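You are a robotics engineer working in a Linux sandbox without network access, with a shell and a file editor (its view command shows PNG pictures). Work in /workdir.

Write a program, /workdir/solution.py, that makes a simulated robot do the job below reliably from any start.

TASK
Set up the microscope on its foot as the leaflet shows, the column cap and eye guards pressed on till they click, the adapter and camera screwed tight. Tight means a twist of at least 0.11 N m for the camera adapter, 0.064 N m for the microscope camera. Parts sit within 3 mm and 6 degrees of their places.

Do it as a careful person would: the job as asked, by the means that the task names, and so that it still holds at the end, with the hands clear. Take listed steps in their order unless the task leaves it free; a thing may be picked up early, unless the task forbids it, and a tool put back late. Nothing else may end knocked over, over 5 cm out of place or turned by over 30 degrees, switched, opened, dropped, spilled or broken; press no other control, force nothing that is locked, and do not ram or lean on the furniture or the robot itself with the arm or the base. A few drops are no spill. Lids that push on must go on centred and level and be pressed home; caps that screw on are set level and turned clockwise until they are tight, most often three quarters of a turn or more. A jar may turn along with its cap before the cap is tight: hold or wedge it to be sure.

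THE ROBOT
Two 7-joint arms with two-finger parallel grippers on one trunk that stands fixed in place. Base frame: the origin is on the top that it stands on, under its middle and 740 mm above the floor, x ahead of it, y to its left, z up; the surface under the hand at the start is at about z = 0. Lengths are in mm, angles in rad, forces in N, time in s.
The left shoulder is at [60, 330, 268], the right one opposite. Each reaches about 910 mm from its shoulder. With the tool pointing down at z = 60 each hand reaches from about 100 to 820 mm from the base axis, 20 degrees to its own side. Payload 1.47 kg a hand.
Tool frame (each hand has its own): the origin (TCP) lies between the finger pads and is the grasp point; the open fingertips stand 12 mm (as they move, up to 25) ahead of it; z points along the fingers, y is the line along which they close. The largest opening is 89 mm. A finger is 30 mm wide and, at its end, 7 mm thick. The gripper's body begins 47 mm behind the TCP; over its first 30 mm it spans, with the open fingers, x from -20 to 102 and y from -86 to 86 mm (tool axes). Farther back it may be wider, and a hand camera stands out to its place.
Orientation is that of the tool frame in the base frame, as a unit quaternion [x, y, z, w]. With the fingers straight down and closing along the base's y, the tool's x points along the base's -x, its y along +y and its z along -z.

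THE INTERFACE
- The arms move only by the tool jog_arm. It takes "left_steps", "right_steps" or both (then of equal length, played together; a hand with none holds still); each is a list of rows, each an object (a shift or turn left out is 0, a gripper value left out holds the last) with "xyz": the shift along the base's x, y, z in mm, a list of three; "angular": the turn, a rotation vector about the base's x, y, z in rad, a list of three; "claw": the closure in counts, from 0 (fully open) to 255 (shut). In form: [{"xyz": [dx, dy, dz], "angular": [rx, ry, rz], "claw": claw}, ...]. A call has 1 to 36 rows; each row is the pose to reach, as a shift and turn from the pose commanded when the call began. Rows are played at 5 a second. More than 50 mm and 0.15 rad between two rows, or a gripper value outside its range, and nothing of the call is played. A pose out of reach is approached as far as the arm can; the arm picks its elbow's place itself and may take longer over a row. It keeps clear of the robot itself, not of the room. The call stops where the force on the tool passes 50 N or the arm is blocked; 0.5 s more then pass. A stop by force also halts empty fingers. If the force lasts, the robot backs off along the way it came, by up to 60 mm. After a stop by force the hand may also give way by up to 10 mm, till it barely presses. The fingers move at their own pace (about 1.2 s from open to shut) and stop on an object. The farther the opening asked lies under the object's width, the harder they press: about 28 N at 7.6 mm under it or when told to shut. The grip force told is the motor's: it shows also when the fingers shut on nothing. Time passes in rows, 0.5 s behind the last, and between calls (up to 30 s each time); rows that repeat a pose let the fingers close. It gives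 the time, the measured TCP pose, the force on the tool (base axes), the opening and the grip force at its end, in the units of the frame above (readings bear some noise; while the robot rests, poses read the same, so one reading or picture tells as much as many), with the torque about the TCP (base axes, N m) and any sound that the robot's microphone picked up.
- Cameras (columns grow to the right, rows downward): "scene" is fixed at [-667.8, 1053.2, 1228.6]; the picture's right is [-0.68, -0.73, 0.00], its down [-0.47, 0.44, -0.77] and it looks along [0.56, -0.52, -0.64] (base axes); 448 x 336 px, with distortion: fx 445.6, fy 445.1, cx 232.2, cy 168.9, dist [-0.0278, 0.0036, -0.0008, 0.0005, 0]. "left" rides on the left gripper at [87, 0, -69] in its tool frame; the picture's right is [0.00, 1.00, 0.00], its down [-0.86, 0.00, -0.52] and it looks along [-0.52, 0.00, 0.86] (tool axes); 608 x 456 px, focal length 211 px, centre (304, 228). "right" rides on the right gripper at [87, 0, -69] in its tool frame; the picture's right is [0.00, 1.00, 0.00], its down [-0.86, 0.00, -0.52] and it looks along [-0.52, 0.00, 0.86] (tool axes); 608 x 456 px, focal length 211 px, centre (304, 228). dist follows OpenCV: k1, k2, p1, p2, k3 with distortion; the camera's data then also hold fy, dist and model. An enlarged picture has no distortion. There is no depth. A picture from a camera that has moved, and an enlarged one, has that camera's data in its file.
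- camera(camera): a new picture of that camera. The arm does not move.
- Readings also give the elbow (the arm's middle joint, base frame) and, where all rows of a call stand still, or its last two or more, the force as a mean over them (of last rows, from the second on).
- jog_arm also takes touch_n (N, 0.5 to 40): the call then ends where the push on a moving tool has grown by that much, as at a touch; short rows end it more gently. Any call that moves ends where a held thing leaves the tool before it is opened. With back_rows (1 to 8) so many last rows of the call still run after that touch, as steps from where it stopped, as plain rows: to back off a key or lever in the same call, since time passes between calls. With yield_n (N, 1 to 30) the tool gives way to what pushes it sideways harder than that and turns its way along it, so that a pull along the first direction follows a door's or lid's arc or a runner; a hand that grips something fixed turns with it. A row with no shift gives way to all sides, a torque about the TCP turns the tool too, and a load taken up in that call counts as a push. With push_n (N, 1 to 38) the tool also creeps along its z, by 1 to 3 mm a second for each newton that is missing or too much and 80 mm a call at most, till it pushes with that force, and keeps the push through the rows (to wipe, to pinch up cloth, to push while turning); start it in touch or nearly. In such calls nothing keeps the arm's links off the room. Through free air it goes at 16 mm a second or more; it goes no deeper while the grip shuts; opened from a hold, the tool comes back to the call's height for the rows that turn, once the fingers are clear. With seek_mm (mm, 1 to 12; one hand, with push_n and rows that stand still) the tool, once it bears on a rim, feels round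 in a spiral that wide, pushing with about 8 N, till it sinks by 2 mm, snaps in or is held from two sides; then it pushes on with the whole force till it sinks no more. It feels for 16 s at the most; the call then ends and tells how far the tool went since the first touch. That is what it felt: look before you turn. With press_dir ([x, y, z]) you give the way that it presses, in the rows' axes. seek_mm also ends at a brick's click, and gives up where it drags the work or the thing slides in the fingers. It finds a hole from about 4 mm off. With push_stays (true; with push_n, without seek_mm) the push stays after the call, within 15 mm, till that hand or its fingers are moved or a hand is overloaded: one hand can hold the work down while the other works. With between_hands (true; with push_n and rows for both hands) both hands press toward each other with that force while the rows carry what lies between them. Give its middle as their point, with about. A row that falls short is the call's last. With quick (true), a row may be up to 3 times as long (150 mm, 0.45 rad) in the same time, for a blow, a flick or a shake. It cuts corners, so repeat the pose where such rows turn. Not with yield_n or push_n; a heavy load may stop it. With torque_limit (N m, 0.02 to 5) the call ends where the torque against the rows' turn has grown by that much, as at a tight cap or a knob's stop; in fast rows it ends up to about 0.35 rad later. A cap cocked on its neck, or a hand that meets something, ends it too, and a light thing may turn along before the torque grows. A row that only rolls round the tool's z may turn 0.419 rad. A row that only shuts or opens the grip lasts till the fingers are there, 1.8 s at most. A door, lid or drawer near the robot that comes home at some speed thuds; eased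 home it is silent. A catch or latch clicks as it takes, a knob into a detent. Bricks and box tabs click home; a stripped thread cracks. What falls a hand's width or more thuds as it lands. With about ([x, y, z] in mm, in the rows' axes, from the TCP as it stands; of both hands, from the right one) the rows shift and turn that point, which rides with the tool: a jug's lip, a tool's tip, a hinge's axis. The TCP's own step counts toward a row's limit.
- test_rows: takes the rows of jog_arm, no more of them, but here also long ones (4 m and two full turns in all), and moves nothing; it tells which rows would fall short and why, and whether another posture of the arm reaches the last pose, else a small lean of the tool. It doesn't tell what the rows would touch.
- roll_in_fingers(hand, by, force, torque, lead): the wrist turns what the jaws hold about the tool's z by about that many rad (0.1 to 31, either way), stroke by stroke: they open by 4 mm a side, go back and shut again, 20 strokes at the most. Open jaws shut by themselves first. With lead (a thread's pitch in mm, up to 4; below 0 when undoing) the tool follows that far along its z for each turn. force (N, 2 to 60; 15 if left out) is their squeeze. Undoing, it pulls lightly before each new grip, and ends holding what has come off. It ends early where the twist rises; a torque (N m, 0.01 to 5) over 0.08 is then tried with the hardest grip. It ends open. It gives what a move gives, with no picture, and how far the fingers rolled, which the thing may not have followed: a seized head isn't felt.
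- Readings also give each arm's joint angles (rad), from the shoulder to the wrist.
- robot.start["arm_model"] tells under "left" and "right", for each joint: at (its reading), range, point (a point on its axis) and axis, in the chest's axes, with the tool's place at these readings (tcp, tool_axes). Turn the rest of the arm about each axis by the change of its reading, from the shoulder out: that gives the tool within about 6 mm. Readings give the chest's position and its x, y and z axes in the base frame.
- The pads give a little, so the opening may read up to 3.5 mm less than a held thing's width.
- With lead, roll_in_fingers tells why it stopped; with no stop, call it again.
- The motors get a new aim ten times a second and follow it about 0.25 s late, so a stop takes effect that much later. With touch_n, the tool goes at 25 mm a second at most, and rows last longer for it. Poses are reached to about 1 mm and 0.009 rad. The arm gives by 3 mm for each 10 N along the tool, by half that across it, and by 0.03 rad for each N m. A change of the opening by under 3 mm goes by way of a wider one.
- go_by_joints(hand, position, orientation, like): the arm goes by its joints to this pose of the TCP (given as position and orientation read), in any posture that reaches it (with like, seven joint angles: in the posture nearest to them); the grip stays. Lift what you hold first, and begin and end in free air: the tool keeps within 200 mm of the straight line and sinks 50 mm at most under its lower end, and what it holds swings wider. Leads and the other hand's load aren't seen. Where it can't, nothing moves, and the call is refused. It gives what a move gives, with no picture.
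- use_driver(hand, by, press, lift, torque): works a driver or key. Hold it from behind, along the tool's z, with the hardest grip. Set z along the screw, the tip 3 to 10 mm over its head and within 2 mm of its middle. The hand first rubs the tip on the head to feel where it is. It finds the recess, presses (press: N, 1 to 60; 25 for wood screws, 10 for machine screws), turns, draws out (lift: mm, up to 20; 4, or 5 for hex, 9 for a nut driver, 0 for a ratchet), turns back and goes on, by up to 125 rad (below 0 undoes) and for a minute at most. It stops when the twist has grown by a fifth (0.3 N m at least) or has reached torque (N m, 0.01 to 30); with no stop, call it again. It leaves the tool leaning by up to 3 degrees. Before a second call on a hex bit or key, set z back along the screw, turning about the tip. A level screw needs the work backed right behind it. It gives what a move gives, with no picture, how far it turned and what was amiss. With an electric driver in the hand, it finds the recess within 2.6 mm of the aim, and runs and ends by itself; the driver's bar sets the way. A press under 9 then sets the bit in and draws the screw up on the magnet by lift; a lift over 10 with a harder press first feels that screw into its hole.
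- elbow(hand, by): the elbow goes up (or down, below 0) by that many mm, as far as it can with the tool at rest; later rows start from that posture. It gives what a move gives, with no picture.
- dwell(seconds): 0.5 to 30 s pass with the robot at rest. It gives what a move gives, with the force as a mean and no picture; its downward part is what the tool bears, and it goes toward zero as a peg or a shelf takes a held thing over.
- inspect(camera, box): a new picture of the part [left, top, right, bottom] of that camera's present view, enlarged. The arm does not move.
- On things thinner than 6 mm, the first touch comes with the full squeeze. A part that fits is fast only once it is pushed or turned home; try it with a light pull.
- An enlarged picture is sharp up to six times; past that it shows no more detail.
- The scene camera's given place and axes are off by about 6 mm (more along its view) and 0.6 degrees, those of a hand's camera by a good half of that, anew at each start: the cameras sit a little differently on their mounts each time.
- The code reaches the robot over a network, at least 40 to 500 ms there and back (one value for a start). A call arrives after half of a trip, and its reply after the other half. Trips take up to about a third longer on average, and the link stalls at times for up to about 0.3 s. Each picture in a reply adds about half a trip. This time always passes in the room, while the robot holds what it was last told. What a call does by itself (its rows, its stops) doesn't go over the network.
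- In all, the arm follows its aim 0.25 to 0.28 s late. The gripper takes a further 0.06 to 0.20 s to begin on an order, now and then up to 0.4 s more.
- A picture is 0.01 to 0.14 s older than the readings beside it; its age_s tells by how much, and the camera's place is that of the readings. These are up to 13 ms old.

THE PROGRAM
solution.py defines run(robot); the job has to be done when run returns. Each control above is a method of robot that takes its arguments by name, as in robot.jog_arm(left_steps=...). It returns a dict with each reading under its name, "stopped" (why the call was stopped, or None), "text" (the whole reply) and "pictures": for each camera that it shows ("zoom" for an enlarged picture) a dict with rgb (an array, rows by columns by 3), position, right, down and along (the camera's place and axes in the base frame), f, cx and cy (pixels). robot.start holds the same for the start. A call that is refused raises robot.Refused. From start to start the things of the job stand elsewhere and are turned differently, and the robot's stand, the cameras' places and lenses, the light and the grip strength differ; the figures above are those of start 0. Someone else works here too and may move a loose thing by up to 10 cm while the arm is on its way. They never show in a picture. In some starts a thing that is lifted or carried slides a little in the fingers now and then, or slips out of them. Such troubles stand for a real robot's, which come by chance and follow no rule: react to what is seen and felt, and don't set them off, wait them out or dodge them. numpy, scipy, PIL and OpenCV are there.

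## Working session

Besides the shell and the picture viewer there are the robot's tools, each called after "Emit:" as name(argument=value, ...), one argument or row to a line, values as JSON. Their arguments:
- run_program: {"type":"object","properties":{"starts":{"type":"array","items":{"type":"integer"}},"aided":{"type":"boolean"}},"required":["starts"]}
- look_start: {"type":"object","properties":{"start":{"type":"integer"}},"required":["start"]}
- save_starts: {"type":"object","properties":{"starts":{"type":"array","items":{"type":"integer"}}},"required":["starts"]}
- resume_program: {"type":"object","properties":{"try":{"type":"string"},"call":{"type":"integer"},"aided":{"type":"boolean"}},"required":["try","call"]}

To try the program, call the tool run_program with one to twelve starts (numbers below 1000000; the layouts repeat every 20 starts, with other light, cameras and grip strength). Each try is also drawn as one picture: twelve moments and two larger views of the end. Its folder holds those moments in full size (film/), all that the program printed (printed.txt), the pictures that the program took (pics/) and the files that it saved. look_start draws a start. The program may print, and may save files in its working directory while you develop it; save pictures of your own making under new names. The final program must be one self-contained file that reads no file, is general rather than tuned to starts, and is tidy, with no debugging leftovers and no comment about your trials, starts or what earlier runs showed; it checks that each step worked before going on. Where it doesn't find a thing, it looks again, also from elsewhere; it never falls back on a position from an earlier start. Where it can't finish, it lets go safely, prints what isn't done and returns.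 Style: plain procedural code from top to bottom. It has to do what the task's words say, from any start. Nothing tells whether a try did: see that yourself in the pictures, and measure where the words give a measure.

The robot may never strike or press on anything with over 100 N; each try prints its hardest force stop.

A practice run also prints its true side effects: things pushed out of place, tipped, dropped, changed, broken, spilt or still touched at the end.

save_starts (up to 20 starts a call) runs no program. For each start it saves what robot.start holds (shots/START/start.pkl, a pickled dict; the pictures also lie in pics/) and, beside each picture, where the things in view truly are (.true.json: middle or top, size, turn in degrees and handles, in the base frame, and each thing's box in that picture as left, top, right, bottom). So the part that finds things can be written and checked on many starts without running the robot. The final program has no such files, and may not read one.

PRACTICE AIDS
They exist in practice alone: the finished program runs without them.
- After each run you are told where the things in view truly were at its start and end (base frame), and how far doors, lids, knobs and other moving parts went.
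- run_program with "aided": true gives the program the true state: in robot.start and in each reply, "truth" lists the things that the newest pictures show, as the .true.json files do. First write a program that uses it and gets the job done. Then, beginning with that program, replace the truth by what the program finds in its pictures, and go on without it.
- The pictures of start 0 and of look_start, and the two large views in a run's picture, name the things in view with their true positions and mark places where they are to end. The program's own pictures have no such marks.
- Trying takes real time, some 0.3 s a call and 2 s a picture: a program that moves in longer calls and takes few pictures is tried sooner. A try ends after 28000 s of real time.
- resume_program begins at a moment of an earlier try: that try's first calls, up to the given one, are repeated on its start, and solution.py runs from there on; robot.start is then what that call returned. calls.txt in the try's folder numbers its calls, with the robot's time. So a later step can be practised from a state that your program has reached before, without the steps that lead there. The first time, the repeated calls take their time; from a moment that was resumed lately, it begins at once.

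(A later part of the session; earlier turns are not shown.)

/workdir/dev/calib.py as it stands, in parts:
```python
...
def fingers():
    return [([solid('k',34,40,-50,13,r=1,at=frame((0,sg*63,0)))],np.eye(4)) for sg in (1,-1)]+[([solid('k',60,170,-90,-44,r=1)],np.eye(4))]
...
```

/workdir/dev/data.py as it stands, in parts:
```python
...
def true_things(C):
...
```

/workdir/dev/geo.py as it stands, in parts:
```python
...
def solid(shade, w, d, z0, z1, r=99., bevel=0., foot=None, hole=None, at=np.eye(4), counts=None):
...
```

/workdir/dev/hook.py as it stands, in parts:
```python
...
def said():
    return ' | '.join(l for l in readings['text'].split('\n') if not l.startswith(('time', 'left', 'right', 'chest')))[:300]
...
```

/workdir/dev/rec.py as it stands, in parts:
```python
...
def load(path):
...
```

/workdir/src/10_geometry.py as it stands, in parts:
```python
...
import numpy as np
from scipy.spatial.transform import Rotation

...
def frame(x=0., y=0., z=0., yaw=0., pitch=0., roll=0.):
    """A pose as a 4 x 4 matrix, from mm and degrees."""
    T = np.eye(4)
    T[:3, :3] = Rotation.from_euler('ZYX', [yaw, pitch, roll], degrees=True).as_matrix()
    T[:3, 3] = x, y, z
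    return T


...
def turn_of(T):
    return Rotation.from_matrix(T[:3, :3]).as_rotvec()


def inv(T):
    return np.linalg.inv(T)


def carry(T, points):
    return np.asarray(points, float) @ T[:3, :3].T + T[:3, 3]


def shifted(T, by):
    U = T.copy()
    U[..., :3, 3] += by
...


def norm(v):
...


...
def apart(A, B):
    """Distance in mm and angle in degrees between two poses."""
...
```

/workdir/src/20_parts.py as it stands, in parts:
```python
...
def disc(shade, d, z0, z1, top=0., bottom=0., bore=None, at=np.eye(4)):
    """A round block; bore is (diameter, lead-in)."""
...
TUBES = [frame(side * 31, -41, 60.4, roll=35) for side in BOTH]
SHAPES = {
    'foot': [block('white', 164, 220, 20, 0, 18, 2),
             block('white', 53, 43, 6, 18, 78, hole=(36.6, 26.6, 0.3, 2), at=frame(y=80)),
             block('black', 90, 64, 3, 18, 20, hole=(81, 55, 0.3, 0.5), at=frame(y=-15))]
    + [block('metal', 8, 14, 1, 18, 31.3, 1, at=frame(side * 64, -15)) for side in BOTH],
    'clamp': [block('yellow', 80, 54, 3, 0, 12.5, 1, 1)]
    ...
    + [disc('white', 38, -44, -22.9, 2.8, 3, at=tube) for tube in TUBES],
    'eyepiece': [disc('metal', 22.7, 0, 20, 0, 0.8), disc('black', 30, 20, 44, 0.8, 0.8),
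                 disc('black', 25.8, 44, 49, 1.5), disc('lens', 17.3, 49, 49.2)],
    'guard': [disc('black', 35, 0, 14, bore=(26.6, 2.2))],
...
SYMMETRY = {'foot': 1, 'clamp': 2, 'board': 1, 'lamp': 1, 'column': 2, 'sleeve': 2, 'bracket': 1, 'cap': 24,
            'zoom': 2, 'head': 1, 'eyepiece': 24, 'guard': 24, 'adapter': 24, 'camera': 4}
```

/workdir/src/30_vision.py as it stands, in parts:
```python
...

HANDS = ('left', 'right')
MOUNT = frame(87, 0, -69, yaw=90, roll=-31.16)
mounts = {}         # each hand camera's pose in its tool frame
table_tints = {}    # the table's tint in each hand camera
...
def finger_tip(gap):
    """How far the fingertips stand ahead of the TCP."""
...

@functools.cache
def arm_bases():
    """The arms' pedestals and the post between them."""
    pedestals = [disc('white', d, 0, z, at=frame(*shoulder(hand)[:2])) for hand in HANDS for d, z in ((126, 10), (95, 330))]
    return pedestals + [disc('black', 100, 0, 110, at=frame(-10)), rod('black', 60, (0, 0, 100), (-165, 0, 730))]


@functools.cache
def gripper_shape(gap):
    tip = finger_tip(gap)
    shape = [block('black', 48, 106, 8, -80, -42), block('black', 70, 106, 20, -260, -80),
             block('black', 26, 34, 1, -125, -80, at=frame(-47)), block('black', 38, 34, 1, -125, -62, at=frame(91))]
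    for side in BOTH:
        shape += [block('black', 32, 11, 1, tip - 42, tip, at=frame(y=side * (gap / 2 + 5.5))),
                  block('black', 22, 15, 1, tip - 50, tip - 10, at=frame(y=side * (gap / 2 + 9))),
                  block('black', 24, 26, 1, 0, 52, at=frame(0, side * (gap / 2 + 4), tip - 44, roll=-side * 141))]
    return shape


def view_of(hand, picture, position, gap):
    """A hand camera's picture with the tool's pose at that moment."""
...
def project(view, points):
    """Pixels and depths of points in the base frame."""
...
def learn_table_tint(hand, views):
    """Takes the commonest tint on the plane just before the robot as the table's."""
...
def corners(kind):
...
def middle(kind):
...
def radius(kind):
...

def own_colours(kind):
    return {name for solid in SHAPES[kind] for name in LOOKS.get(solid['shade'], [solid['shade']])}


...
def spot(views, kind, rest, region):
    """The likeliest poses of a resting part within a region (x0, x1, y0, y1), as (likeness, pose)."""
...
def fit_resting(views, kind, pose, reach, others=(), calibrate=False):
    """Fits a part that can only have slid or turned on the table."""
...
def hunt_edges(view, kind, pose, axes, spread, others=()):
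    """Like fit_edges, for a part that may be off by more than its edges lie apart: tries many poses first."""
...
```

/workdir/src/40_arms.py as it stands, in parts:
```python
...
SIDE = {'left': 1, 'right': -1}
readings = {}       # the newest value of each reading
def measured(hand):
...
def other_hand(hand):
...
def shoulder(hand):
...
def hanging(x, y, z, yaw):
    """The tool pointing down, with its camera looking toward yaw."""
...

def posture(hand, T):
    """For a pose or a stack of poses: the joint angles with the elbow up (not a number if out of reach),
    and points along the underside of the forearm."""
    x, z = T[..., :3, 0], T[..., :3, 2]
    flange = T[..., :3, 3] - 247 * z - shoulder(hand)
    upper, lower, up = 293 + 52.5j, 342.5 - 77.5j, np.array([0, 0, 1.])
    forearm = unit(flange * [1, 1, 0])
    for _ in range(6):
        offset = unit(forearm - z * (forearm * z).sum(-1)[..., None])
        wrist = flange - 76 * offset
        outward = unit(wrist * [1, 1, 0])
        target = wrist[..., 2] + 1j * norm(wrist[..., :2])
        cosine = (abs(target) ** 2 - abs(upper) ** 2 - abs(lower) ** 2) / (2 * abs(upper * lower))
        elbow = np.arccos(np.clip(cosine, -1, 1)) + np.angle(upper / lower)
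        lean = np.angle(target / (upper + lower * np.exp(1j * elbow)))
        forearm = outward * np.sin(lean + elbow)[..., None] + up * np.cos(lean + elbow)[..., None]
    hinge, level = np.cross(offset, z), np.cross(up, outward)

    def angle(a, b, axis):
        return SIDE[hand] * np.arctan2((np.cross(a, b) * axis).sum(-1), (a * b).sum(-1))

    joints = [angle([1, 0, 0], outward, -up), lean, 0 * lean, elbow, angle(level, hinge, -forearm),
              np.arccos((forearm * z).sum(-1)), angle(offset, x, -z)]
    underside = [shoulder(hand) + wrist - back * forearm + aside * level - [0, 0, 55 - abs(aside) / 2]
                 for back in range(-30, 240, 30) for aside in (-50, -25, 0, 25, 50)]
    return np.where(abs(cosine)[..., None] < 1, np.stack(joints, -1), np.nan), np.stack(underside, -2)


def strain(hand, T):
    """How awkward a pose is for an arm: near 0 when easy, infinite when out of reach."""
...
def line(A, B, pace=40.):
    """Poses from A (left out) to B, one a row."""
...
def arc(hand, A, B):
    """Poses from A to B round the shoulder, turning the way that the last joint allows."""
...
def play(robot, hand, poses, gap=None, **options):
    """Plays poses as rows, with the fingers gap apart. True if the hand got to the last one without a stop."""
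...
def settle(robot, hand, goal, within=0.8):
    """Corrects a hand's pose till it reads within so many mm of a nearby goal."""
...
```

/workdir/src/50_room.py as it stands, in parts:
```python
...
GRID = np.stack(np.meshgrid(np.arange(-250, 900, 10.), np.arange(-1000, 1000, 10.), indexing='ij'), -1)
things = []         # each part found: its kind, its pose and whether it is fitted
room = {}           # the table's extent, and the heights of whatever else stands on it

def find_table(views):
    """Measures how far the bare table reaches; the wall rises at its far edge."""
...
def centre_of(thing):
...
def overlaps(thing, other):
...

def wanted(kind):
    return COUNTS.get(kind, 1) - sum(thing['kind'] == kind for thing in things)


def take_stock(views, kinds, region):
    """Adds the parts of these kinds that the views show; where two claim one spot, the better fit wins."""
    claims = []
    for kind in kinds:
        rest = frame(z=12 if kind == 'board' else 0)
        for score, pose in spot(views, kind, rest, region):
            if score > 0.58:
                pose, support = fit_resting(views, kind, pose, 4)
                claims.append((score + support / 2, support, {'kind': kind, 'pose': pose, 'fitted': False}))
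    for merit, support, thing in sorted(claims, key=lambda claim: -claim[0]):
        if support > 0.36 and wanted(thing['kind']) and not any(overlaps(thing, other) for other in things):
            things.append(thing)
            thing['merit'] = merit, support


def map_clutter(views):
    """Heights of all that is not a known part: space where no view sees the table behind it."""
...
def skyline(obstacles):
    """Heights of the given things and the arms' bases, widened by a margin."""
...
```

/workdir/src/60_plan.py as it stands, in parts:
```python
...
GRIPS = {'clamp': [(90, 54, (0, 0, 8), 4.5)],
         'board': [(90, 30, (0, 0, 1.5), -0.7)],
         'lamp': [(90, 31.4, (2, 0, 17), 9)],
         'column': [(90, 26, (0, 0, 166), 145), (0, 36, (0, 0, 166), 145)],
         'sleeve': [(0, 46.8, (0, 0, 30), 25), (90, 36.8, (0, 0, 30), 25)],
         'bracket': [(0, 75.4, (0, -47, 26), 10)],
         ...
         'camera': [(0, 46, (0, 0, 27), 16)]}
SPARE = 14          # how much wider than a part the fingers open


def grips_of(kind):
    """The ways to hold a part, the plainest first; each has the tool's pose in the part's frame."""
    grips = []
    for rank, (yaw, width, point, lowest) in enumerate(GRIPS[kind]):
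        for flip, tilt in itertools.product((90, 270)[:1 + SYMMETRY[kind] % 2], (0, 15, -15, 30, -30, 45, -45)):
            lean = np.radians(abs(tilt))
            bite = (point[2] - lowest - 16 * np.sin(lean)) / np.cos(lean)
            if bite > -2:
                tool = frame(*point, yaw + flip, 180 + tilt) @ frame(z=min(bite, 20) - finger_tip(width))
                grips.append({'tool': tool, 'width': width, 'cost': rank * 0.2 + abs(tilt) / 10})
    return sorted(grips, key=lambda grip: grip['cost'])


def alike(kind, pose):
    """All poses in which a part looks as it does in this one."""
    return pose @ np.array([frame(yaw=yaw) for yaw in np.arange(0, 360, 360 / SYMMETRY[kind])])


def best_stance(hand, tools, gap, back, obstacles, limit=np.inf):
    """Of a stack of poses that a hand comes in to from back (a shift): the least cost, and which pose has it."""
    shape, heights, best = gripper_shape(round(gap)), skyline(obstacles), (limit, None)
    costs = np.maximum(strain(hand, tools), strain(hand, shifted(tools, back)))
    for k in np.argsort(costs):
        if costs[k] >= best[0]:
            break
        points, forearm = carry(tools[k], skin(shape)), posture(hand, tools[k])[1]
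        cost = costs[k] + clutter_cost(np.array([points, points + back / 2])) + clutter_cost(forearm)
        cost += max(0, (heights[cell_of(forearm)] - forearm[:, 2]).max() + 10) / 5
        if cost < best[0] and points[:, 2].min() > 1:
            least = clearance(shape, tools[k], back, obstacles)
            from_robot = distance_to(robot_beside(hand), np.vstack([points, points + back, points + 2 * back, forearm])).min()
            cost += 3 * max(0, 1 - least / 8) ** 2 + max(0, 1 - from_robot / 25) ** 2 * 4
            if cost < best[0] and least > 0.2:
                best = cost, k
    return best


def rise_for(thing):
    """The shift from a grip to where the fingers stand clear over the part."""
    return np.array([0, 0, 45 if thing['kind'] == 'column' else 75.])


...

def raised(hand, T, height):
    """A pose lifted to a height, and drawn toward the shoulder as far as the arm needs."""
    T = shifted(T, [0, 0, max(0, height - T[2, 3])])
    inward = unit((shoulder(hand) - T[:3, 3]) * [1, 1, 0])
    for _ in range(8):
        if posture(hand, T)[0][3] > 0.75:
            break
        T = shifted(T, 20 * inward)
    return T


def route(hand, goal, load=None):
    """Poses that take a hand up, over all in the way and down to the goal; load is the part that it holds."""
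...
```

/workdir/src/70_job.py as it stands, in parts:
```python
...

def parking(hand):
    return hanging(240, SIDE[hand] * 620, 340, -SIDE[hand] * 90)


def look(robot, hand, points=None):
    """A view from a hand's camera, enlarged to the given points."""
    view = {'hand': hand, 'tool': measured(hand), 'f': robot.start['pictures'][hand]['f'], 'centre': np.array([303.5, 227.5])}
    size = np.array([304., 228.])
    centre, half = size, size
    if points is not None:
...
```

```bash
cd /workdir && cp -r src dev/src_v1 && python - <<'EOF'
s=open('src/20_parts.py').read()
s=s.replace("disc('metal', 22.7, 0, 20, 0, 0.8), disc('black', 30, 20, 44, 0.8, 0.8)","disc('metal', 23, 0, 20, 0, 0.8), disc('black', 30.2, 20, 44, 0.8, 0.8)")
s=s.replace("disc('black', 25.8, 44, 49, 1.5), disc('lens', 17.3, 49, 49.2)","disc('black', 26, 44, 49, 1.5), disc('lens', 17.6, 49, 49.2)")
open('src/20_parts.py','w').write(s)

s=open('src/10_geometry.py').read()
s=s.replace("from scipy.spatial.transform","from scipy.spatial import ConvexHull\nfrom scipy.spatial.transform")
open('src/10_geometry.py','w').write(s)

s=open('src/30_vision.py').read()
s=s.replace('''def own_colours(''','''@functools.cache
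def rests(kind):
    """The poses in which a part can lie on a level surface, upright first."""
    sizes = np.array([solid['size'] for solid in SHAPES[kind]])
    centre = np.average([solid['hull'].mean(0) for solid in SHAPES[kind]], 0,
                        sizes[:, 0] * sizes[:, 1] * (sizes[:, 4] - sizes[:, 3]))
    faces = ConvexHull(corners(kind) - centre).equations
    turns = np.array([frame(yaw=yaw)[:3, :3] for yaw in np.arange(0, 360, 360 / SYMMETRY[kind])])
    poses = [np.eye(4)]
    for face in faces[np.argsort(-faces[:, 3])]:
        down, height = face[:3], -face[3]
        stable = (faces @ np.append(down * height, 1)).max() < 1e-3
        if stable and all((turns @ down @ -pose[2, :3]).max() < 0.95 for pose in poses):
            pose = np.eye(4)
            pose[:3, :3] = Rotation.align_vectors([[0, 0, -1]], [down])[0].as_matrix()
            poses.append(shifted(pose, [0, 0, -carry(pose, corners(kind))[:, 2].min()]))
    return poses


def own_colours(''')
open('src/30_vision.py','w').write(s)

s=open('src/60_plan.py').read()
a,b=s.index('def grips_of'),s.index('def alike')
s=s[:a]+'''def grips_of(kind, steepest=45, on_table=False):
    """The ways to hold a part, the plainest first; each has the tool's pose in the part's frame."""
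    grips = []
    for rank, (yaw, width, point, lowest) in enumerate(GRIPS[kind]):
        for flip, tilt in itertools.product((90, 270)[:1 + SYMMETRY[kind] % 2], (0, 15, -15, 30, -30, 45, -45)):
            lean, aside = np.radians(abs(tilt)), 7 * np.sign(tilt) * (point[2] < 25)
            floor = min(lowest, 1.5) if on_table else lowest
            bite = (point[2] - floor - (16 - abs(aside)) * np.sin(lean)) / np.cos(lean)
            if bite > 0 and abs(tilt) <= steepest:
                tool = frame(*point, yaw + flip, 180 + tilt) @ frame(aside, 0, min(bite, 20) - finger_tip(width))
                grips.append({'tool': tool, 'width': width, 'cost': rank * 0.2 + abs(tilt) / (25 if on_table else 12)})
    return sorted(grips, key=lambda grip: grip['cost'])


'''+s[b:]
s=s.replace('''def alike(kind, pose):
    """All poses in which a part looks as it does in this one."""
    return pose @ np.array([frame(yaw=yaw) for yaw in np.arange(0, 360, 360 / SYMMETRY[kind])])
''','''def turned(pose, count):
    """A pose turned about its own z to so many even steps."""
    return pose @ np.array([frame(yaw=yaw) for yaw in np.arange(0, 360, 360 / count)])
''')
a,b=s.index('def rise_for'),s.index('def raised')
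s=s[:a]+'''def way_out(thing):
    """The shift from a grip to where the fingers stand clear of the part."""
    return thing.get('way', np.array([0, 0, 45 if thing['kind'] == 'column' else 75.]))


def plan_carry(thing, grips, ends, way_in, limit, obstacles):
    """The easiest hand and grip to take a part and bring it to one of a stack of poses, from way_in away."""
    kind, others = thing['kind'], [other for other in obstacles if other is not thing]
    starts, best = turned(thing['pose'], SYMMETRY[kind]), {'cost': limit}
    for grip, hand in itertools.product(grips, HANDS):
        gap = min(89, grip['width'] + SPARE)
        base = grip['cost'] + norm(centre_of(thing) - shoulder(hand)) / 5000 + 0.15 * parked(hand)
        taking, start = best_stance(hand, starts @ grip['tool'], gap, way_out(thing), others, best['cost'] - base)
        if start is not None:
            giving, end = best_stance(hand, ends @ grip['tool'], gap, way_in, others, best['cost'] - base - taking)
            if end is not None:
                best = dict(grip, cost=base + taking + giving, thing=thing, hand=hand, start=starts[start], end=ends[end])
    return best


def plan_fitting(thing, step, limit):
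    """The easiest way to bring a part straight to its seat."""
    short, kind = step.get('short', 0), thing['kind']
    goal = built[step['on']]['pose'] @ step['seat'] @ frame(z=short)
    grips = grips_of(kind, 0 if 'click' in step or 'torque' in step else 30)
    plan = plan_carry(thing, grips, turned(goal, SYMMETRY[kind]), goal[:3, 2] * (step['depth'] + HOVER - short), limit, things)
    return dict(plan, end=plan['end'] @ frame(z=-short)) if 'hand' in plan else plan


def free_spots(thing):
    """A few places on the table with room round them, where both hands reach well."""
    x0, x1, y0, y1 = room['table']
    taken = (skyline(things) > 0) | (room['clutter'] > 0) | ((GRID < [x0, y0]) | (GRID > [x1, y1])).any(-1)
    space = 10 * cv2.distanceTransform(np.uint8(~taken), cv2.DIST_L2, 5) - radius(thing['kind'])
    costs = np.maximum(0, 90 - space) / 25 + np.maximum(0, 170 - norm(GRID - centre_of(built[0])[:2])) / 50
    costs += sum(np.maximum(0, np.abs(norm(GRID - shoulder(hand)[:2]) - 460) - 170) / 100 for hand in HANDS)
    costs += norm(GRID - centre_of(thing)[:2]) / 2000 + np.where(space < 15, np.inf, 0)
    spots = []
    while len(spots) < 4 and costs.min() < np.inf:
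        spots.append(GRID.reshape(-1, 2)[costs.argmin()])
        costs[norm(GRID - spots[-1]) < 130] = np.inf
    return spots


def upright_at(kind, place):
    """Poses in which a part stands with its middle over a place on the table."""
    return turned(frame(*place), 24) @ frame(*-middle(kind)[:2])


def plan_relay(thing, step, limit):
    """The easiest way to stand a part on a free spot, from where it can be fitted if a step is given."""
    kind, best = thing['kind'], {'cost': limit}
    for place in free_spots(thing) if kind != 'board' else ():
        plan = plan_carry(thing, grips_of(kind, on_table=True), upright_at(kind, place), np.array([0, 0, 40.]),
                          best['cost'] - 1.5, things)
        if 'hand' in plan:
            start, thing['pose'], way = thing['pose'], plan['end'], thing.pop('way', None)
            cost = 1.5 + plan['cost'] + (plan_fitting(thing, step, best['cost'])['cost'] if step else 0)
            thing.update({'pose': start} if way is None else {'pose': start, 'way': way})
            if cost < best['cost']:
                best = dict(plan, cost=cost, relay=True)
    return best


def plan_clearing(thing, limit):
    """The easiest way to move aside a loose part that keeps the hand from this one."""
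    best, grips = {'cost': limit}, grips_of(thing['kind'], on_table=True)
    for other in loose():
        if other is not thing and norm(centre_of(other) - centre_of(thing)) < 200:
            rest = [one for one in things if one is not other]
            taking = plan_carry(thing, grips, turned(thing['pose'], SYMMETRY[thing['kind']]), way_out(thing), best['cost'], rest)
            plan = plan_relay(other, None, best['cost'] - taking['cost'] - 4)
            if 'hand' in plan:
                best = dict(plan, cost=plan['cost'] + taking['cost'] + 4)
    return best


def plan_step(step):
    """The easiest next carry toward a step: straight to the seat, by way of a free spot, or of a part in the way."""
    best = {'cost': 16}
    for thing in loose(step['kind']):
        best = min(best, plan_fitting(thing, step, best['cost']), key=lambda plan: plan['cost'])
    for thing in loose(step['kind']):
        if best['cost'] > 2:
            best = min(best, plan_relay(thing, step, best['cost']), key=lambda plan: plan['cost'])
        if best['cost'] > 7:
            best = min(best, plan_clearing(thing, best['cost']), key=lambda plan: plan['cost'])
    return best


'''+s[b:]
s=s.replace('''SPARE = 14          # how much wider than a part the fingers open
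''','''SPARE = 14          # how much wider than a part the fingers open
HOVER = 12          # how far before its seat's mouth a held part is looked at
failures = []       # hands and tool poses with which something went wrong
''')
s=s.replace('''strain(hand, shifted(tools, back)))
''','''strain(hand, shifted(tools, back)))
    for failed_hand, failed in failures:
        costs += 2.5 * (failed_hand == hand) * (norm((tools - failed)[:, :3] @ [[40, 0], [0, 0], [0, 0], [0, 1]]).max(-1) < 20)
''')
open('src/60_plan.py','w').write(s)

s=open('src/40_arms.py').read()
s=s.replace('''def posture(''','''def parking(hand):
    return hanging(240, SIDE[hand] * 620, 340, -SIDE[hand] * 90)


def parked(hand):
    return apart(measured(hand), parking(hand))[0] < 20


def posture(''')
open('src/40_arms.py','w').write(s)

s=open('src/50_room.py').read()
s=s.replace('''things = []         # each part found: its kind, its pose and whether it is fitted
''','''things = []         # each part found, with its kind and pose; a fitted one also has the part that it is on
built = []          # the foot and the parts fitted so far, in their order
''')
s=s.replace(", 'fitted': False}","}")
s=s.replace('''def wanted(''','''def loose(kind=None):
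    return [thing for thing in things if 'on' not in thing and kind in (None, thing['kind'])]


def wanted(''')
s=s.replace("            thing['merit'] = merit, support\n","")
open('src/50_room.py','w').write(s)
EOF
cat > src/70_look.py <<'EOF'

# ------------------------------------------------------------------ getting about and looking

def tidy_elbow(robot, hand):
    """Raises an elbow that has swung out to the side."""
    if abs(readings[hand + '_joint angles'][2]) > 0.7:
        readings.update(robot.elbow(hand=hand, by=150))
        note('elbow', hand, np.array(readings[hand + '_joint angles']), np.array(readings[hand + '_elbow']))


def untangle(robot, hand):
    """Lifts a hand that is stuck, and takes it by its joints to its parking pose."""
    play(robot, hand, line(measured(hand), raised(hand, measured(hand), 400)))
    goal = shifted(parking(hand), [0, 0, 60])
    try:
        readings.update(robot.go_by_joints(hand=hand, position=goal[:3, 3].tolist(), like=posture(hand, goal)[0].tolist(),
                                           orientation=Rotation.from_matrix(goal[:3, :3]).as_quat().tolist()))
    except robot.Refused:
        readings.update(robot.elbow(hand=hand, by=150))
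    note('untangled', hand, measured(hand), np.array(readings[hand + '_joint angles']))


def travel(robot, hand, goal, gap=None, load=None):
    """Takes a hand to a goal, the other hand being parked first. True if it got there, with its load."""
    other = other_hand(hand)
    if not parked(other):
        tidy_elbow(robot, other)
        if not play(robot, other, route(other, parking(other)), 89):
            untangle(robot, other)
    for attempt in range(2):
        tidy_elbow(robot, hand)
        arrived = play(robot, hand, route(hand, goal, load), gap)
        note('travel', hand, goal, arrived, readings['stopped'], measured(hand)[:3, 3] - goal[:3, 3], np.array(readings[hand + '_joint angles']))
        if arrived or attempt or 'force' in (readings['stopped'] or '') or load and not holding(hand, load):
            return arrived
        untangle(robot, hand)


def look(robot, hand, points=None):
    """A view from a hand's camera, enlarged to the given points."""
    view = {'hand': hand, 'tool': measured(hand), 'f': robot.start['pictures'][hand]['f'], 'centre': np.array([303.5, 227.5])}
    size = np.array([304., 228.])
    centre, half = size, size
    if points is not None:
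        pixels = np.clip(project(view, points)[0], 0, 2 * size)
        half = size * np.clip((np.ptp(pixels, axis=0) / 2 + 14) / size, 1 / 6, 1).max()
        centre = np.clip((pixels.min(0) + pixels.max(0)) / 2, half, 2 * size - half)
    picture = robot.inspect(camera=hand, box=np.append(centre - half, centre + half).tolist())['pictures']['zoom']
    return view_of(hand, picture, readings[hand + '_position'], readings[hand + '_finger_gap'])


def bounds(kind, pose, margin=0):
    """Points that enclose a part."""
    return carry(pose, corners(kind) + margin * np.sign(corners(kind) - middle(kind)))


def neighbours(thing):
    return [(other['kind'], other['pose']) for other in things
            if other is not thing and norm(centre_of(other) - centre_of(thing)) < 260]


def survey(robot):
    """Pictures of the whole table from both hands."""
    views = []
    for hand in HANDS:
        high = shifted(measured(hand), [0, 0, max(0, 320 - measured(hand)[2, 3])])
        play(robot, hand, line(measured(hand), high) + arc(hand, high, parking(hand)), 89)
        views.append(look(robot, hand))
    for hand in HANDS:
        side = SIDE[hand]
        for x, y, yaw in ((300, 243, -90), (490, 137, 90), (490, 487, 90)):
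            goal = hanging(x, side * y, 320, side * yaw)
            play(robot, hand, arc(hand, measured(hand), goal) + [goal])
            views.append(look(robot, hand))
        if hand == HANDS[0]:
            play(robot, hand, arc(hand, measured(hand), parking(hand)))
    return views


def look_at(robot, hands, point, earlier):
    """Takes one of these hands to where its camera sees a point, from another side than the earlier poses.

    Gives that hand, or None.
    """
    best = 9, None, None
    for hand, height, away in itertools.product(hands, (215, 300, 390), (0, 80, 160, 240)):
        for yaw in range(0, 360, 30):
            tool = hanging(point[0], point[1], height, yaw) @ frame(away - 20)
            cost = away / 200 + (height - 215) / 150 + 0.4 * parked(hand) + 2 * sum(1 + tool[:3, 0] @ T[:3, 0] for T in earlier)
            extra, found = best_stance(hand, tool[None], 89, np.zeros(3), things, min(4, best[0] - cost))
            if found is not None:
                best = cost + extra, hand, tool
    _, hand, tool = best
    if hand:
        earlier.append(tool)
        if travel(robot, hand, tool, 89) and play(robot, hand, [tool]):
            return hand
    return None


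def calibrate(robot, foot):
    """Finds how the cameras sit on their mounts, from views of the foot from several sides."""
    views = []
    for hand in HANDS[::-1]:
        earlier = []
        for _ in range(3):
            if look_at(robot, [hand], centre_of(foot), earlier):
                views.append(look(robot, hand, bounds('foot', foot['pose'])))
    foot['pose'] = max(turned(foot['pose'], 2), key=lambda pose: fit_resting(views, 'foot', pose, 7)[1])
    foot['pose'], support = fit_resting(views, 'foot', foot['pose'], 7, calibrate=True)
    note('calibrated', foot['pose'], support, [inv(MOUNT) @ mounts[hand] for hand in HANDS])
    return support > 0.5


def get_to_know(robot):
    """Finds the table, the foot, the loose parts and what else is in the way. True if the foot was found."""
    views = survey(robot)
    for hand in HANDS:
        learn_table_tint(hand, [view for view in views if view['hand'] == hand])
    find_table(views)
    for _, pose in spot(views, 'foot', np.eye(4), room['table'])[:3]:
        mounts.update(left=MOUNT, right=MOUNT)
        foot = {'kind': 'foot', 'pose': fit_resting(views, 'foot', pose, 7, calibrate=True)[0], 'on': None}
        things[:] = [foot]
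        map_clutter(views)
        if calibrate(robot, foot):
            built.append(foot)
            take_stock(views, list(GRIPS), room['table'])
            map_clutter(views)
            note(room['table'], [(thing['kind'], thing['pose']) for thing in things], [kind for kind in GRIPS if wanted(kind)])
            return True
    return False


def recognise(robot, hand, kind, place):
    """Looks round a place for a part, in any rest, from where a hand is; True if a closer look confirms one."""
    wide, region = look(robot, hand), np.repeat(place[:2], 2) + [-190, 190, -190, 190]
    claims = [(score, {'kind': kind, 'pose': pose}) for rest in rests(kind) + [frame(z=12)] * (kind == 'board')
              for score, pose in spot([wide], kind, rest, region)[:4] if score > 0.5]
    claims = [thing for _, thing in sorted(claims, key=lambda claim: -claim[0])
              if not any(overlaps(thing, other) for other in things)]
    for _ in range(3):
        near = [thing for thing in claims if norm(centre_of(thing) - centre_of(claims[0])) < radius(kind)]
        claims = [thing for thing in claims if all(thing is not other for other in near)]
        if near:
            view = look(robot, hand, bounds(kind, near[0]['pose'], 12))
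            pose, support = max((hunt_resting(view, thing) for thing in near), key=lambda fit: fit[1])
            note('recognise', kind, pose, support, len(near))
            if support > SEEN:
                things.append({'kind': kind, 'pose': pose})
                return True
    return False


def search(robot, kind, place, hand=None):
    """Looks for a part at a place, first from where a hand is, then from other sides and all over the table."""
    if hand and recognise(robot, hand, kind, place):
        return True
    x0, x1, y0, y1 = np.clip(room['table'], [0, 0, -800, -800], 800)
    places = itertools.product(np.linspace(x0 + 100, x1 - 140, 3), np.linspace(y0 + 100, y1 - 100, 6))
    earlier = []
    for k, point in enumerate([place[:2]] * 2 + sorted(places, key=lambda point: norm(point - place[:2]))):
        hand = look_at(robot, HANDS, point, earlier if k < 2 else [])
        if hand and recognise(robot, hand, kind, np.array(point)):
            return True
    return False


def hunt_resting(view, thing):
    """Fits a loose part, which may have slid or turned on what it rests on."""
    return hunt_edges(view, thing['kind'], thing['pose'], frame(*centre_of(thing)),
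                      [4, 4, 0.04, 0.02, 0.02, 6], neighbours(thing))


def shift_fitted(thing, change):
    """Moves a fitted part, and all that is built on it."""
    thing['pose'] = change @ thing['pose']
    for other in things:
        if other.get('on') is thing:
            shift_fitted(other, change)


def measure_fitted(view, thing):
    """Brings a fitted part's pose up to date, after that of the part that bears it. True if it was seen."""
    for part in filter(None, (thing['on'], thing)):
        axes = part['pose'] @ frame(*middle(part['kind']))
        pose, support = hunt_edges(view, part['kind'], part['pose'], axes, [1.6, 1.6, 0.8, 0.6, 0.6, 1.5], neighbours(part))
        note('  measured', part['kind'], inv(axes) @ pose @ frame(*middle(part['kind'])), support)
        if support > SEEN:
            shift_fitted(part, pose @ inv(part['pose']))
    return support > SEEN


def measure_held(view, thing):
    """Measures how a part lies between the fingers. True if it was seen."""
    pose, support = hunt_edges(view, thing['kind'], view['tool'] @ thing['held'], view['tool'] @ frame(z=12),
                               [4, 0.4, 6, 0.3, 8, 0.5])
    note('  held', thing['kind'], inv(view['tool']) @ pose @ inv(thing['held']), support)
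    if support > SEEN:
        thing.update(pose=pose, held=inv(view['tool']) @ pose)
    return support > SEEN


def measure_seated(view, thing, step, seat):
    """Looks for a part in its seat or on the way into it. True if it was seen."""
    fits = []
    for lift in np.linspace(0, step['depth'], int(step['depth'] / 8) + 2):
        pose = seat @ frame(z=lift)
        fits.append(hunt_edges(view, thing['kind'], pose, pose @ frame(*middle(thing['kind'])),
                               [1.5, 1.5, 3, 2, 2, 2], neighbours(thing)))
        if fits[-1][1] > 0.75:
            break
    pose, support = max(fits, key=lambda fit: fit[1])
    note('  seated', thing['kind'], inv(seat) @ pose, support)
    if support > SEEN:
        thing.update(pose=pose, way=seat[:3, 2] * max(step['depth'] + HOVER - (inv(seat) @ pose)[2, 3], 50))
    return support > SEEN
EOF
rm src/70_job.py
cat > src/80_job.py <<'EOF'

# ------------------------------------------------------------------ handling

def grip_to(robot, hand, gap):
    play(robot, hand, [measured(hand)], gap)


def holding(hand, thing):
    return 'held' in thing and -4 < readings[hand + '_finger_gap'] - thing['width'] < 3


def forget(thing):
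    things[:] = [other for other in things if other is not thing]


def let_go(robot, hand, thing, way):
    """Opens the fingers a little and draws the hand back by way."""
    grip_to(robot, hand, min(89, max(thing['width'], readings[hand + '_finger_gap']) + 10))
    thing.pop('held', None)
    goal = shifted(measured(hand), way)
    play(robot, hand, line(measured(hand), goal, 15) + [goal])


def take(robot, plan):
    """Looks at a part from just above it, grips it and lifts it. True if the hand holds it."""
    hand, thing = plan['hand'], plan['thing']
    kind, way, gap = thing['kind'], way_out(thing), min(89, plan['width'] + SPARE)
    thing.update(pose=plan['start'], width=plan['width'])
    tool = thing['pose'] @ plan['tool']
    if not travel(robot, hand, shifted(tool, way), gap):
        failures.append((hand, tool))
        return False
    settle(robot, hand, shifted(tool, way), 3)
    if 'way' not in thing:
        pose, support = hunt_resting(look(robot, hand, bounds(kind, thing['pose'], 3)), thing)
        note('seen', kind, pose, support, apart(pose, thing['pose']))
        if support < SEEN:
            forget(thing)
            search(robot, kind, centre_of(thing), hand)
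            return False
        if SYMMETRY[kind] > 4:
            pose = pose @ frame(yaw=-np.degrees(turn_of(inv(thing['pose']) @ pose)[2]))
        thing['pose'], (distance, angle) = pose, apart(pose, thing['pose'])
        if distance > 6 or angle > 10:
            return False
    tool = thing['pose'] @ plan['tool']
    above = shifted(tool, way)
    if play(robot, hand, line(measured(hand), above) + line(above, tool, 5), touch_n=6):
        settle(robot, hand, tool, 1.2)
        grip_to(robot, hand, 0)
        thing['held'] = inv(measured(hand)) @ thing['pose']
        thing['held'][1, 3] = inv(plan['tool'])[1, 3]
        note('gripped', measured(hand)[:3, 3] - tool[:3, 3], readings[hand + '_finger_gap'], readings[hand + '_grasp_force'], np.array(readings[hand + '_ft_force']))
        if holding(hand, thing):
            play(robot, hand, line(tool, shifted(tool, thing.pop('way', [0, 0, 30])), 10))
        if holding(hand, thing):
            return True
    note('MISSED', kind, readings['stopped'], measured(hand)[:3, 3] - tool[:3, 3], readings[hand + '_finger_gap'])
    failures.append((hand, tool))
    let_go(robot, hand, thing, (above - measured(hand))[:3, 3])
    thing.pop('way', None)
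    return False


def set_down(robot, hand, thing, pose):
    """Stands a held part on the table in a pose, feeling for the table. True if it did."""
    if not travel(robot, hand, shifted(pose, [0, 0, 35]) @ inv(thing['held']), load=thing):
        failures.append((hand, pose @ inv(thing['held'])))
        return False
    play(robot, hand, [measured(hand)])
    measure_held(look(robot, hand, bounds(thing['kind'], measured(hand) @ thing['held'], 6)), thing)
    above, below = (shifted(pose, [0, 0, z]) @ inv(thing['held']) for z in (20, -4))
    play(robot, hand, line(measured(hand), above, 8) + line(above, below, 2.5), touch_n=4)
    note('set down', thing['kind'], measured(hand) @ thing['held'], said())
    if not holding(hand, thing):
        return False
    thing['pose'] = pose
    let_go(robot, hand, thing, [0, 0, 50])
    return True


def put_aside(robot, hand, thing):
    """Stands a held part on a free spot, in whichever turn suits the hand."""
    for place in free_spots(thing):
        poses = upright_at(thing['kind'], place)
        _, k = best_stance(hand, poses @ inv(thing['held']), thing['width'] + 10, np.array([0, 0, 40.]),
                           [other for other in things if other is not thing], 12)
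        if k is not None and holding(hand, thing):
            set_down(robot, hand, thing, poses[k])


def press(robot, hand, axis, force, **options):
    """Pushes against an axis' direction. True if a click was heard."""
    play(robot, hand, [measured(hand)] * 7, push_n=force, press_dir=(-axis).tolist(), **options)
    return clicked()


def clicked():
    return any(word in readings.pop('heard', '') for word in ['snap'])


def screw_on(robot, hand, thing, step):
    """Turns a held part clockwise in strokes till it resists with the step's torque. True if it does."""
    key = hand + " joints allow a turn about the tool's z of"
    total = 0
    for _ in range(8):
        part = measured(hand) @ thing['held']
        angles = np.arange(0.08, min(np.pi, readings[key][0] - 0.3), 0.08)
        rows = [part @ frame(yaw=-np.degrees(angle)) @ inv(thing['held']) for angle in angles]
        play(robot, hand, rows, push_n=5, torque_limit=step['torque'])
        note('turned', measured(hand), np.array(readings[hand + '_wrist_torque']), np.array(readings[hand + '_ft_force']), readings[key], said())
        if not holding(hand, thing):
            return False
        if 'torque' in (readings['stopped'] or ''):
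            return True
        grip_to(robot, hand, 72)
        part = measured(hand) @ thing['held']
        angles = np.arange(0, min(np.pi, -readings[key][1] - 0.3) // (np.pi / 2) * 90 + 1, 7.5)
        play(robot, hand, [part @ frame(yaw=angle) @ inv(thing['held']) for angle in angles])
        grip_to(robot, hand, 0)
    return False


def insert(robot, hand, thing, step, seat):
    """Lowers a held part into its seat, feels for the way in if need be and presses it home. True if it is."""
    axis, home = seat[:3, 2], seat @ inv(thing['held'])

    def to_go(tag=None):
        off = carry(inv(seat), (measured(hand) @ thing['held'])[:3, 3])
        if tag:
            note(tag, off, np.array(readings[hand + '_ft_force']) @ seat[:3, :3], np.array(readings[hand + '_wrist_torque']) @ seat[:3, :3], readings[hand + '_finger_gap'], said())
        return off[2] - step.get('short', 0)

    start, entered, stop = (shifted(home, axis * z) for z in (step['depth'] + 3.5, step['depth'] - 5, step.get('short', -3)))
    play(robot, hand, line(measured(hand), start, 6))
    settle(robot, hand, start, 0.7)
    to_go('aligned')
    readings.pop('heard', None)
    play(robot, hand, line(start, entered, 1.5) + line(entered, stop, 5), touch_n=5)
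    click = clicked()
    to_go('touch')
    left = np.inf
    while holding(hand, thing) and 1.2 < to_go() < left - 1:
        left = to_go()
        click |= press(robot, hand, axis, 8)
        to_go('push')
    if holding(hand, thing) and to_go() > 1.5 + step.get('thread', 0) and step['depth'] > 3 and not click:
        click |= press(robot, hand, axis, step['force'], seek_mm=3)
        to_go('seek')
    for force in (step['force'], step['force'] + 6) if 'click' in step else ():
        if holding(hand, thing) and not click:
            click = press(robot, hand, axis, force)
            to_go('press')
    if not holding(hand, thing):
        return False
    if 'click' in step:
        return click
    if 'torque' in step:
        return to_go() < step['thread'] + 1.5 and screw_on(robot, hand, thing, step)
    if to_go() > 1.5:
        view = look(robot, hand, bounds(thing['kind'], measured(hand) @ thing['held'], 6))
        measure_held(view, thing)
    return abs(to_go()) < 1.5 or -3 < to_go() < 0


def put(robot, plan, step, place):
    """Brings a held part to its place on the part that bears it, and fits it. True if that worked."""
    hand, thing, bearer = plan['hand'], plan['thing'], built[step['on']]
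    lift = frame(z=step['depth'] + HOVER)
    if travel(robot, hand, bearer['pose'] @ place @ lift @ inv(thing['held']), load=thing):
        for _ in range(3):
            play(robot, hand, [measured(hand)])
            thing['pose'] = measured(hand) @ thing['held']
            mouth = carry(bearer['pose'] @ place @ lift, corners(thing['kind']) * [1.4, 1.4, 0] - [0, 0, 30])
            view = look(robot, hand, np.vstack([bounds(thing['kind'], thing['pose'], 3), mouth]))
            if not (holding(hand, thing) and measure_held(view, thing) and measure_fitted(view, bearer)):
                break
            if insert(robot, hand, thing, step, bearer['pose'] @ place):
                return True
            if not holding(hand, thing):
                break
            seat = bearer['pose'] @ place
            rise = step['depth'] + HOVER - (inv(seat) @ measured(hand) @ thing['held'])[2, 3]
            play(robot, hand, line(measured(hand), shifted(measured(hand), seat[:3, 2] * rise), 5))
    failures.append((hand, plan['end'] @ plan['tool']))
    return False


def in_place(thing, seat):
    off = inv(seat) @ thing['pose']
    point = middle(thing['kind'])
    angle = np.degrees(np.arccos(min(off[2, 2], 1))) if SYMMETRY[thing['kind']] > 2 else apart(seat, thing['pose'])[1]
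    return norm(carry(off, point) - point) < 2.5 and angle < 5


def do_step(robot, step):
    """Fits the part of one step, trying again as things turn out. True if it sits in its place."""
    kind, bearer = step['kind'], built[step['on']]
    failures.clear()
    for _ in range(10):
        if not loose(kind) and not search(robot, kind, centre_of(built[0])):
            return False
        plan = plan_step(step)
        note('PLAN', kind, plan['cost'], plan.get('hand'), plan.get('tool'), plan.get('relay') and (plan['thing']['kind'], plan['end']))
        if 'hand' not in plan:
            return False
        if not take(robot, plan):
            continue
        hand, thing, place = plan['hand'], plan['thing'], inv(bearer['pose']) @ plan['end']
        if plan.get('relay'):
            if set_down(robot, hand, thing, plan['end']):
                continue
            fitted = False
        else:
            fitted = put(robot, plan, step, place)
        if not fitted and holding(hand, thing):
            put_aside(robot, hand, thing)
            if 'held' not in thing:
                continue
        seat, last = bearer['pose'] @ place, measured(hand) @ thing['held']
        note('RELEASE' if fitted else 'LOST', last, readings[hand + '_finger_gap'], said())
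        let_go(robot, hand, thing, seat[:3, 2] * 55 if fitted else [0, 0, 55])
        if not plan.get('relay') and norm((last - seat)[:2, 3]) < 60:
            thing['pose'] = seat
            view = look(robot, hand, np.vstack([bounds(kind, seat, 8), bounds(kind, last)]))
            measure_fitted(view, bearer)
            seat = bearer['pose'] @ place
            if measure_seated(view, thing, step, seat):
                if in_place(thing, seat) and (fitted or 'click' not in step and 'torque' not in step):
                    thing['on'] = bearer
                    built.append(thing)
                    return True
                continue
        forget(thing)
        search(robot, thing['kind'], last[:3, 3], hand)
    return False


# ------------------------------------------------------------------ the job

# The leaflet's steps: each part, the number of the step whose part bears it, its seat on that part,
# how far before the seat the two first meet, and the push that brings it home.
STEPS = [{'kind': 'clamp', 'on': 0, 'seat': frame(0, -15, 18), 'depth': 2, 'force': 10},
         {'kind': 'board', 'on': 1, 'seat': frame(z=12.5), 'depth': 2.5, 'force': 5},
         {'kind': 'lamp', 'on': 0, 'seat': frame(-64, -15, 18), 'depth': 13.3, 'force': 15},
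         {'kind': 'lamp', 'on': 0, 'seat': frame(64, -15, 18, 180), 'depth': 13.3, 'force': 15},
         {'kind': 'column', 'on': 0, 'seat': frame(0, 80, 18), 'depth': 60, 'force': 15},
         {'kind': 'sleeve', 'on': 5, 'seat': frame(z=60), 'depth': 134, 'force': 10, 'short': 48},
         {'kind': 'bracket', 'on': 5, 'seat': frame(z=96), 'depth': 98, 'force': 15},
         {'kind': 'cap', 'on': 5, 'seat': frame(z=186), 'depth': 8, 'force': 20, 'click': True},
         {'kind': 'zoom', 'on': 7, 'seat': frame(0, -95, -11.7), 'depth': 30, 'force': 12},
         {'kind': 'head', 'on': 9, 'seat': frame(z=83), 'depth': 13, 'force': 12},
         {'kind': 'eyepiece', 'on': 10, 'seat': TUBES[0] @ frame(z=-20), 'depth': 20, 'force': 12},
         {'kind': 'eyepiece', 'on': 10, 'seat': TUBES[1] @ frame(z=-20), 'depth': 20, 'force': 12},
         {'kind': 'guard', 'on': 11, 'seat': frame(z=44), 'depth': 5, 'force': 16, 'click': True},
         {'kind': 'guard', 'on': 12, 'seat': frame(z=44), 'depth': 5, 'force': 16, 'click': True},
         {'kind': 'adapter', 'on': 10, 'seat': frame(0, 22.4, 47.8), 'depth': 7.2, 'force': 8, 'thread': 8, 'torque': 0.15},
         {'kind': 'camera', 'on': 15, 'seat': frame(z=30), 'depth': 4.5, 'force': 8, 'thread': 5, 'torque': 0.09}]


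def clear_hands(robot):
    """Puts down whatever a hand still holds, and parks both."""
    for hand in sorted(HANDS, key=parked):
        for thing in loose():
            if holding(hand, thing):
                put_aside(robot, hand, thing)
        if not parked(hand):
            travel(robot, hand, parking(hand))


def run(robot):
    readings.update(robot.start)
    mounts.update(left=MOUNT, right=MOUNT)
    if get_to_know(robot):
        while len(built) <= len(STEPS) and do_step(robot, STEPS[len(built) - 1]):
            pass
        clear_hands(robot)
    undone = ['foot'] * (not built) + [step['kind'] for step in STEPS[max(0, len(built) - 1):]]
    print('Not done: ' + ', '.join(undone) if undone else 'The microscope is set up.')
EOF
sed -i "s/^HANDS = ('left', 'right')/HANDS = ('left', 'right')\nSEEN = 0.55         # the share of a part's outline that has to be found in a picture/" src/30_vision.py
cat >> dev/hook.py <<'EOF'
import copy as _cp, os as _os
_do_step = do_step
def do_step(robot, step):
    _pk.dump(dict(things=things, built=built, room=room, mounts=mounts, table_tints=table_tints,
                  f={h: robot.start['pictures'][h]['f'] for h in HANDS}), open('state_%d.pkl' % robot.n, 'wb'))
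    note('STEP', len(built), step['kind'])
    ok = _do_step(robot, step)
    return ok and len(built) < globals().get('STOP', 99)
if globals().get('STATE'):
    def get_to_know(robot):
        s = _pk.load(open(STATE, 'rb'))
        things[:] = s['things']; built[:] = s['built']; room.update(s['room']); mounts.update(s['mounts']); table_tints.update(s['table_tints'])
        robot.start['pictures'] = {h: {'f': s['f'][h]} for h in HANDS}
        return True
EOF
cat > dev/s6.py <<'EOF'
from data import *
import time
def note(*a): pass
L=pickle.load(open('dev/layouts.pkl','rb'))
readings.update(pickle.load(open('shots/0/start.pkl','rb')))
for n in range(int(sys.argv[1]),int(sys.argv[2])):
    tr=true_things([(0,0,{'truth':L[n]})]); things[:]=[dict(kind=k,pose=T) for k,T in tr]
    bx=([T[0,3] for k,T in tr if k=='board']+[272])[0]
    room['table']=np.array([-50,bx+471,-750,750]); room['clutter']=np.zeros(GRID.shape[:2])
    built[:]=[t for t in things if t['kind']=='foot']; built[0]['on']=None; t=time.time(); o=[]
    for step in STEPS:
        parent=built[step['on']]
        if not loose(step['kind']):
            thing=dict(kind=step['kind']); things.append(thing); o.append(step['kind'][:3]+'?')
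        else:
            for k in range(4):
                plan=plan_step(step); thing=plan.get('thing',loose(step['kind'])[0])
                o.append(('R:' if plan.get('relay') else '')+thing['kind'][:3]+('%.1f%s%.0f'%(plan['cost'],plan['hand'][0],np.degrees(np.arccos(-plan['tool'][2,2]))) if 'hand' in plan else 'XXX'))
                if not plan.get('relay'): break
                thing['pose']=plan['end']
        thing['pose']=parent['pose']@step['seat']; thing['on']=parent; built.append(thing)
    print(n,' '.join(o),'%.0fs'%(time.time()-t),flush=True)
EOF
(python dev/s6.py 0 10 & python dev/s6.py 10 20; wait) 2>&1 | sort -n
```

```text
0 cla0.8l0 boa3.5l0 lam0.6l0 R:lam3.0l15 lam0.3r0 col0.3l0 sle0.8l0 bra0.5l0 cap0.2l0 zoo1.8l15 hea0.2r0 eye0.2l0 eye0.4l0 gua0.6l0 R:gua3.4r30 gua0.2l0 ada0.1l0 cam? 25s
1 cla1.9l15 boa3.6l0 lam0.4l0 R:lam3.5l30 lam0.4l0 col0.1l0 sle0.8l0 bra0.4l0 cap0.2l0 zoo0.1r0 hea0.1l0 eye0.1l0 eye0.2l0 gua0.3r0 gua0.4r0 ada0.9r0 cam? 12s
2 cla0.4l0 boa? lam0.4l0 lam0.5l0 col0.1l0 sle1.9l15 bra0.1l0 cap0.1r0 zoo0.1l0 hea0.3r0 eye0.3r0 eye2.8r30 gua0.2r0 R:gua2.8r15 gua0.2r0 ada0.5r0 cam0.1l0 13s
3 R:cla3.7l30 cla0.4r0 boa3.8l0 lam1.0l0 lam0.7l0 col0.1l0 sle0.8r0 bra0.5l0 cap0.5l0 zoo0.1r0 hea0.1l0 eye0.2l0 eye0.6l0 gua0.2l0 gua0.6l0 R:ada2.9r15 ada0.1l0 cam? 16s
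4 cla0.5r0 boa2.9r0 lam0.4l0 lam2.3l15 col0.1l0 sle0.8l0 bra0.1r0 cap0.2l0 zoo0.1l0 hea0.3r0 eye0.3r0 eye1.9r15 gua0.3r0 R:gua2.9r15 gua0.1r0 R:ada3.2r30 ada0.1r0 cam? 23s
5 cla2.3r15 boa3.1r0 lam0.4l0 lam0.6r0 col0.1r0 sle1.1r0 bra0.3r0 cap0.1r0 zoo0.1r0 hea0.2r0 eye0.5r0 eye1.0r0 gua0.7r0 R:gua3.5r30 gua0.5r0 ada0.6r0 cam? 15s
6 cla0.5r0 boa3.4l0 lam0.4r0 lam0.5l0 col1.5l0 sle0.8l0 bra0.4r0 R:cap3.1l30 cap0.1l0 zoo0.2r0 hea0.2l0 eye0.1l0 eye1.4l15 gua0.8r0 gua1.5l0 ada0.2l0 cam? 16s
7 cla0.5r0 boa2.8r0 lam0.4l0 lam0.8l0 col0.1l0 sle0.8l0 bra0.1l0 cap0.9l0 zoo0.1l0 hea0.2r0 eye0.1l0 eye? gua0.3r0 R:gua3.2r30 gua0.1r0 ada0.5r0 cam0.3r0 10s
8 cla1.6l0 boa2.9l0 lam0.3l0 lam3.2l30 col0.1r0 sle0.8r0 bra0.2r0 cap0.1r0 zoo0.3r0 R:hea1.9r0 hea0.1r0 eye0.6r0 eye0.8r0 gua0.6r0 R:gua2.9l15 gua0.4r0 R:ada3.6r30 ada0.1r0 cam? 44s
9 R:cla4.6l30 cla0.4r0 boa3.5l0 lam0.3r0 lam0.4r0 col0.1l0 sle0.8l0 bra0.1r0 cap0.2l0 zoo1.7l15 hea0.1l0 eye0.2r0 eye0.5r0 gua0.3l0 R:gua3.1r30 gua0.1l0 ada0.1l0 cam? 17s
10 cla0.6l0 boa3.6l0 lam0.6l0 lam0.5l0 col0.1l0 sle0.8l0 bra1.4r0 cap0.5l0 zoo0.1l0 hea0.2r0 eye0.1l0 eye1.3r15 gua0.1l0 gua? ada? cam0.4r0 7s
11 cla0.4l0 boa3.6r0 lam0.3l0 lam0.4l0 col0.5r0 sle1.3r0 bra1.5l15 cap0.4r0 zoo1.8r15 hea0.3r0 eye0.1r0 eye0.2r0 gua0.2r0 gua0.2r0 ada0.2r0 cam? 9s
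12 cla0.6r0 R:col5.7l0 boa3.3l0 lam0.4r0 lam0.5l0 col0.1l0 sle1.0l0 bra0.7l0 cap1.0l0 zoo0.1l0 hea0.3r0 eye0.2r0 eye0.7r0 gua0.4r0 gua0.9r0 R:ada2.9r15 ada0.1r0 cam? 18s
13 cla1.0l0 boa? lam0.6l0 lam? col1.1l0 sle1.7l15 bra0.2r0 cap0.1l0 zoo0.4l0 hea0.1l0 eye0.1l0 eye0.2l0 gua0.2r0 gua2.0r0 ada0.2r0 cam0.2l0 6s
14 cla0.4l0 boa2.9r0 lam0.4r0 lam0.5l0 col0.1r0 sle1.9l15 bra0.1r0 cap0.1r0 zoo0.2r0 hea0.2r0 eye0.4r0 eye1.6r15 gua0.3r0 gua0.3l0 ada0.1l0 cam? 9s
15 cla0.6r0 boa2.9l0 lam0.4l0 lam0.6r0 col0.5r0 sle0.8r0 bra0.3r0 cap0.1r0 zoo3.0r30 hea0.2r0 eye0.5r0 eye0.5r0 gua0.4r0 gua1.3r0 ada0.7r0 cam? 10s
16 cla1.0l0 boa3.5r0 lam0.7r0 lam0.6l0 col0.4r0 sle1.2r0 bra0.7r0 cap0.2r0 zoo0.5r0 hea0.3r0 eye0.1r0 eye2.2r15 R:gua3.1r30 gua0.2r0 R:gua3.1r30 gua0.2r0 ada0.2r0 cam? 16s
17 cla0.4r0 boa3.6l0 lam0.5l0 lam0.6l0 col0.1l0 sle0.8r0 bra0.1l0 cap? zoo0.1l0 hea0.1l0 eye0.1l0 eye0.6l0 gua0.1l0 R:gua3.1r30 gua0.1l0 ada0.7r0 cam0.2r0 16s
18 cla0.4r0 boa2.8r0 lam0.5l0 lam0.4l0 col0.1l0 sle2.1l15 bra0.1l0 cap0.2l0 zoo0.4l0 hea0.1l0 eye0.2l0 eye0.2r0 gua0.4r0 gua0.9r0 R:ada3.2r30 ada0.1l0 cam? 18s
19 cla0.5l0 boa3.5l0 lam0.3r0 lam0.5l0 col0.4l0 sle0.8l0 R:bra2.7l15 bra0.1l0 cap0.4l0 zoo? hea0.2r0 eye0.2l0 eye0.2l0 gua0.1l0 gua0.2l0 ada0.1l0 cam0.2r0 10s
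```

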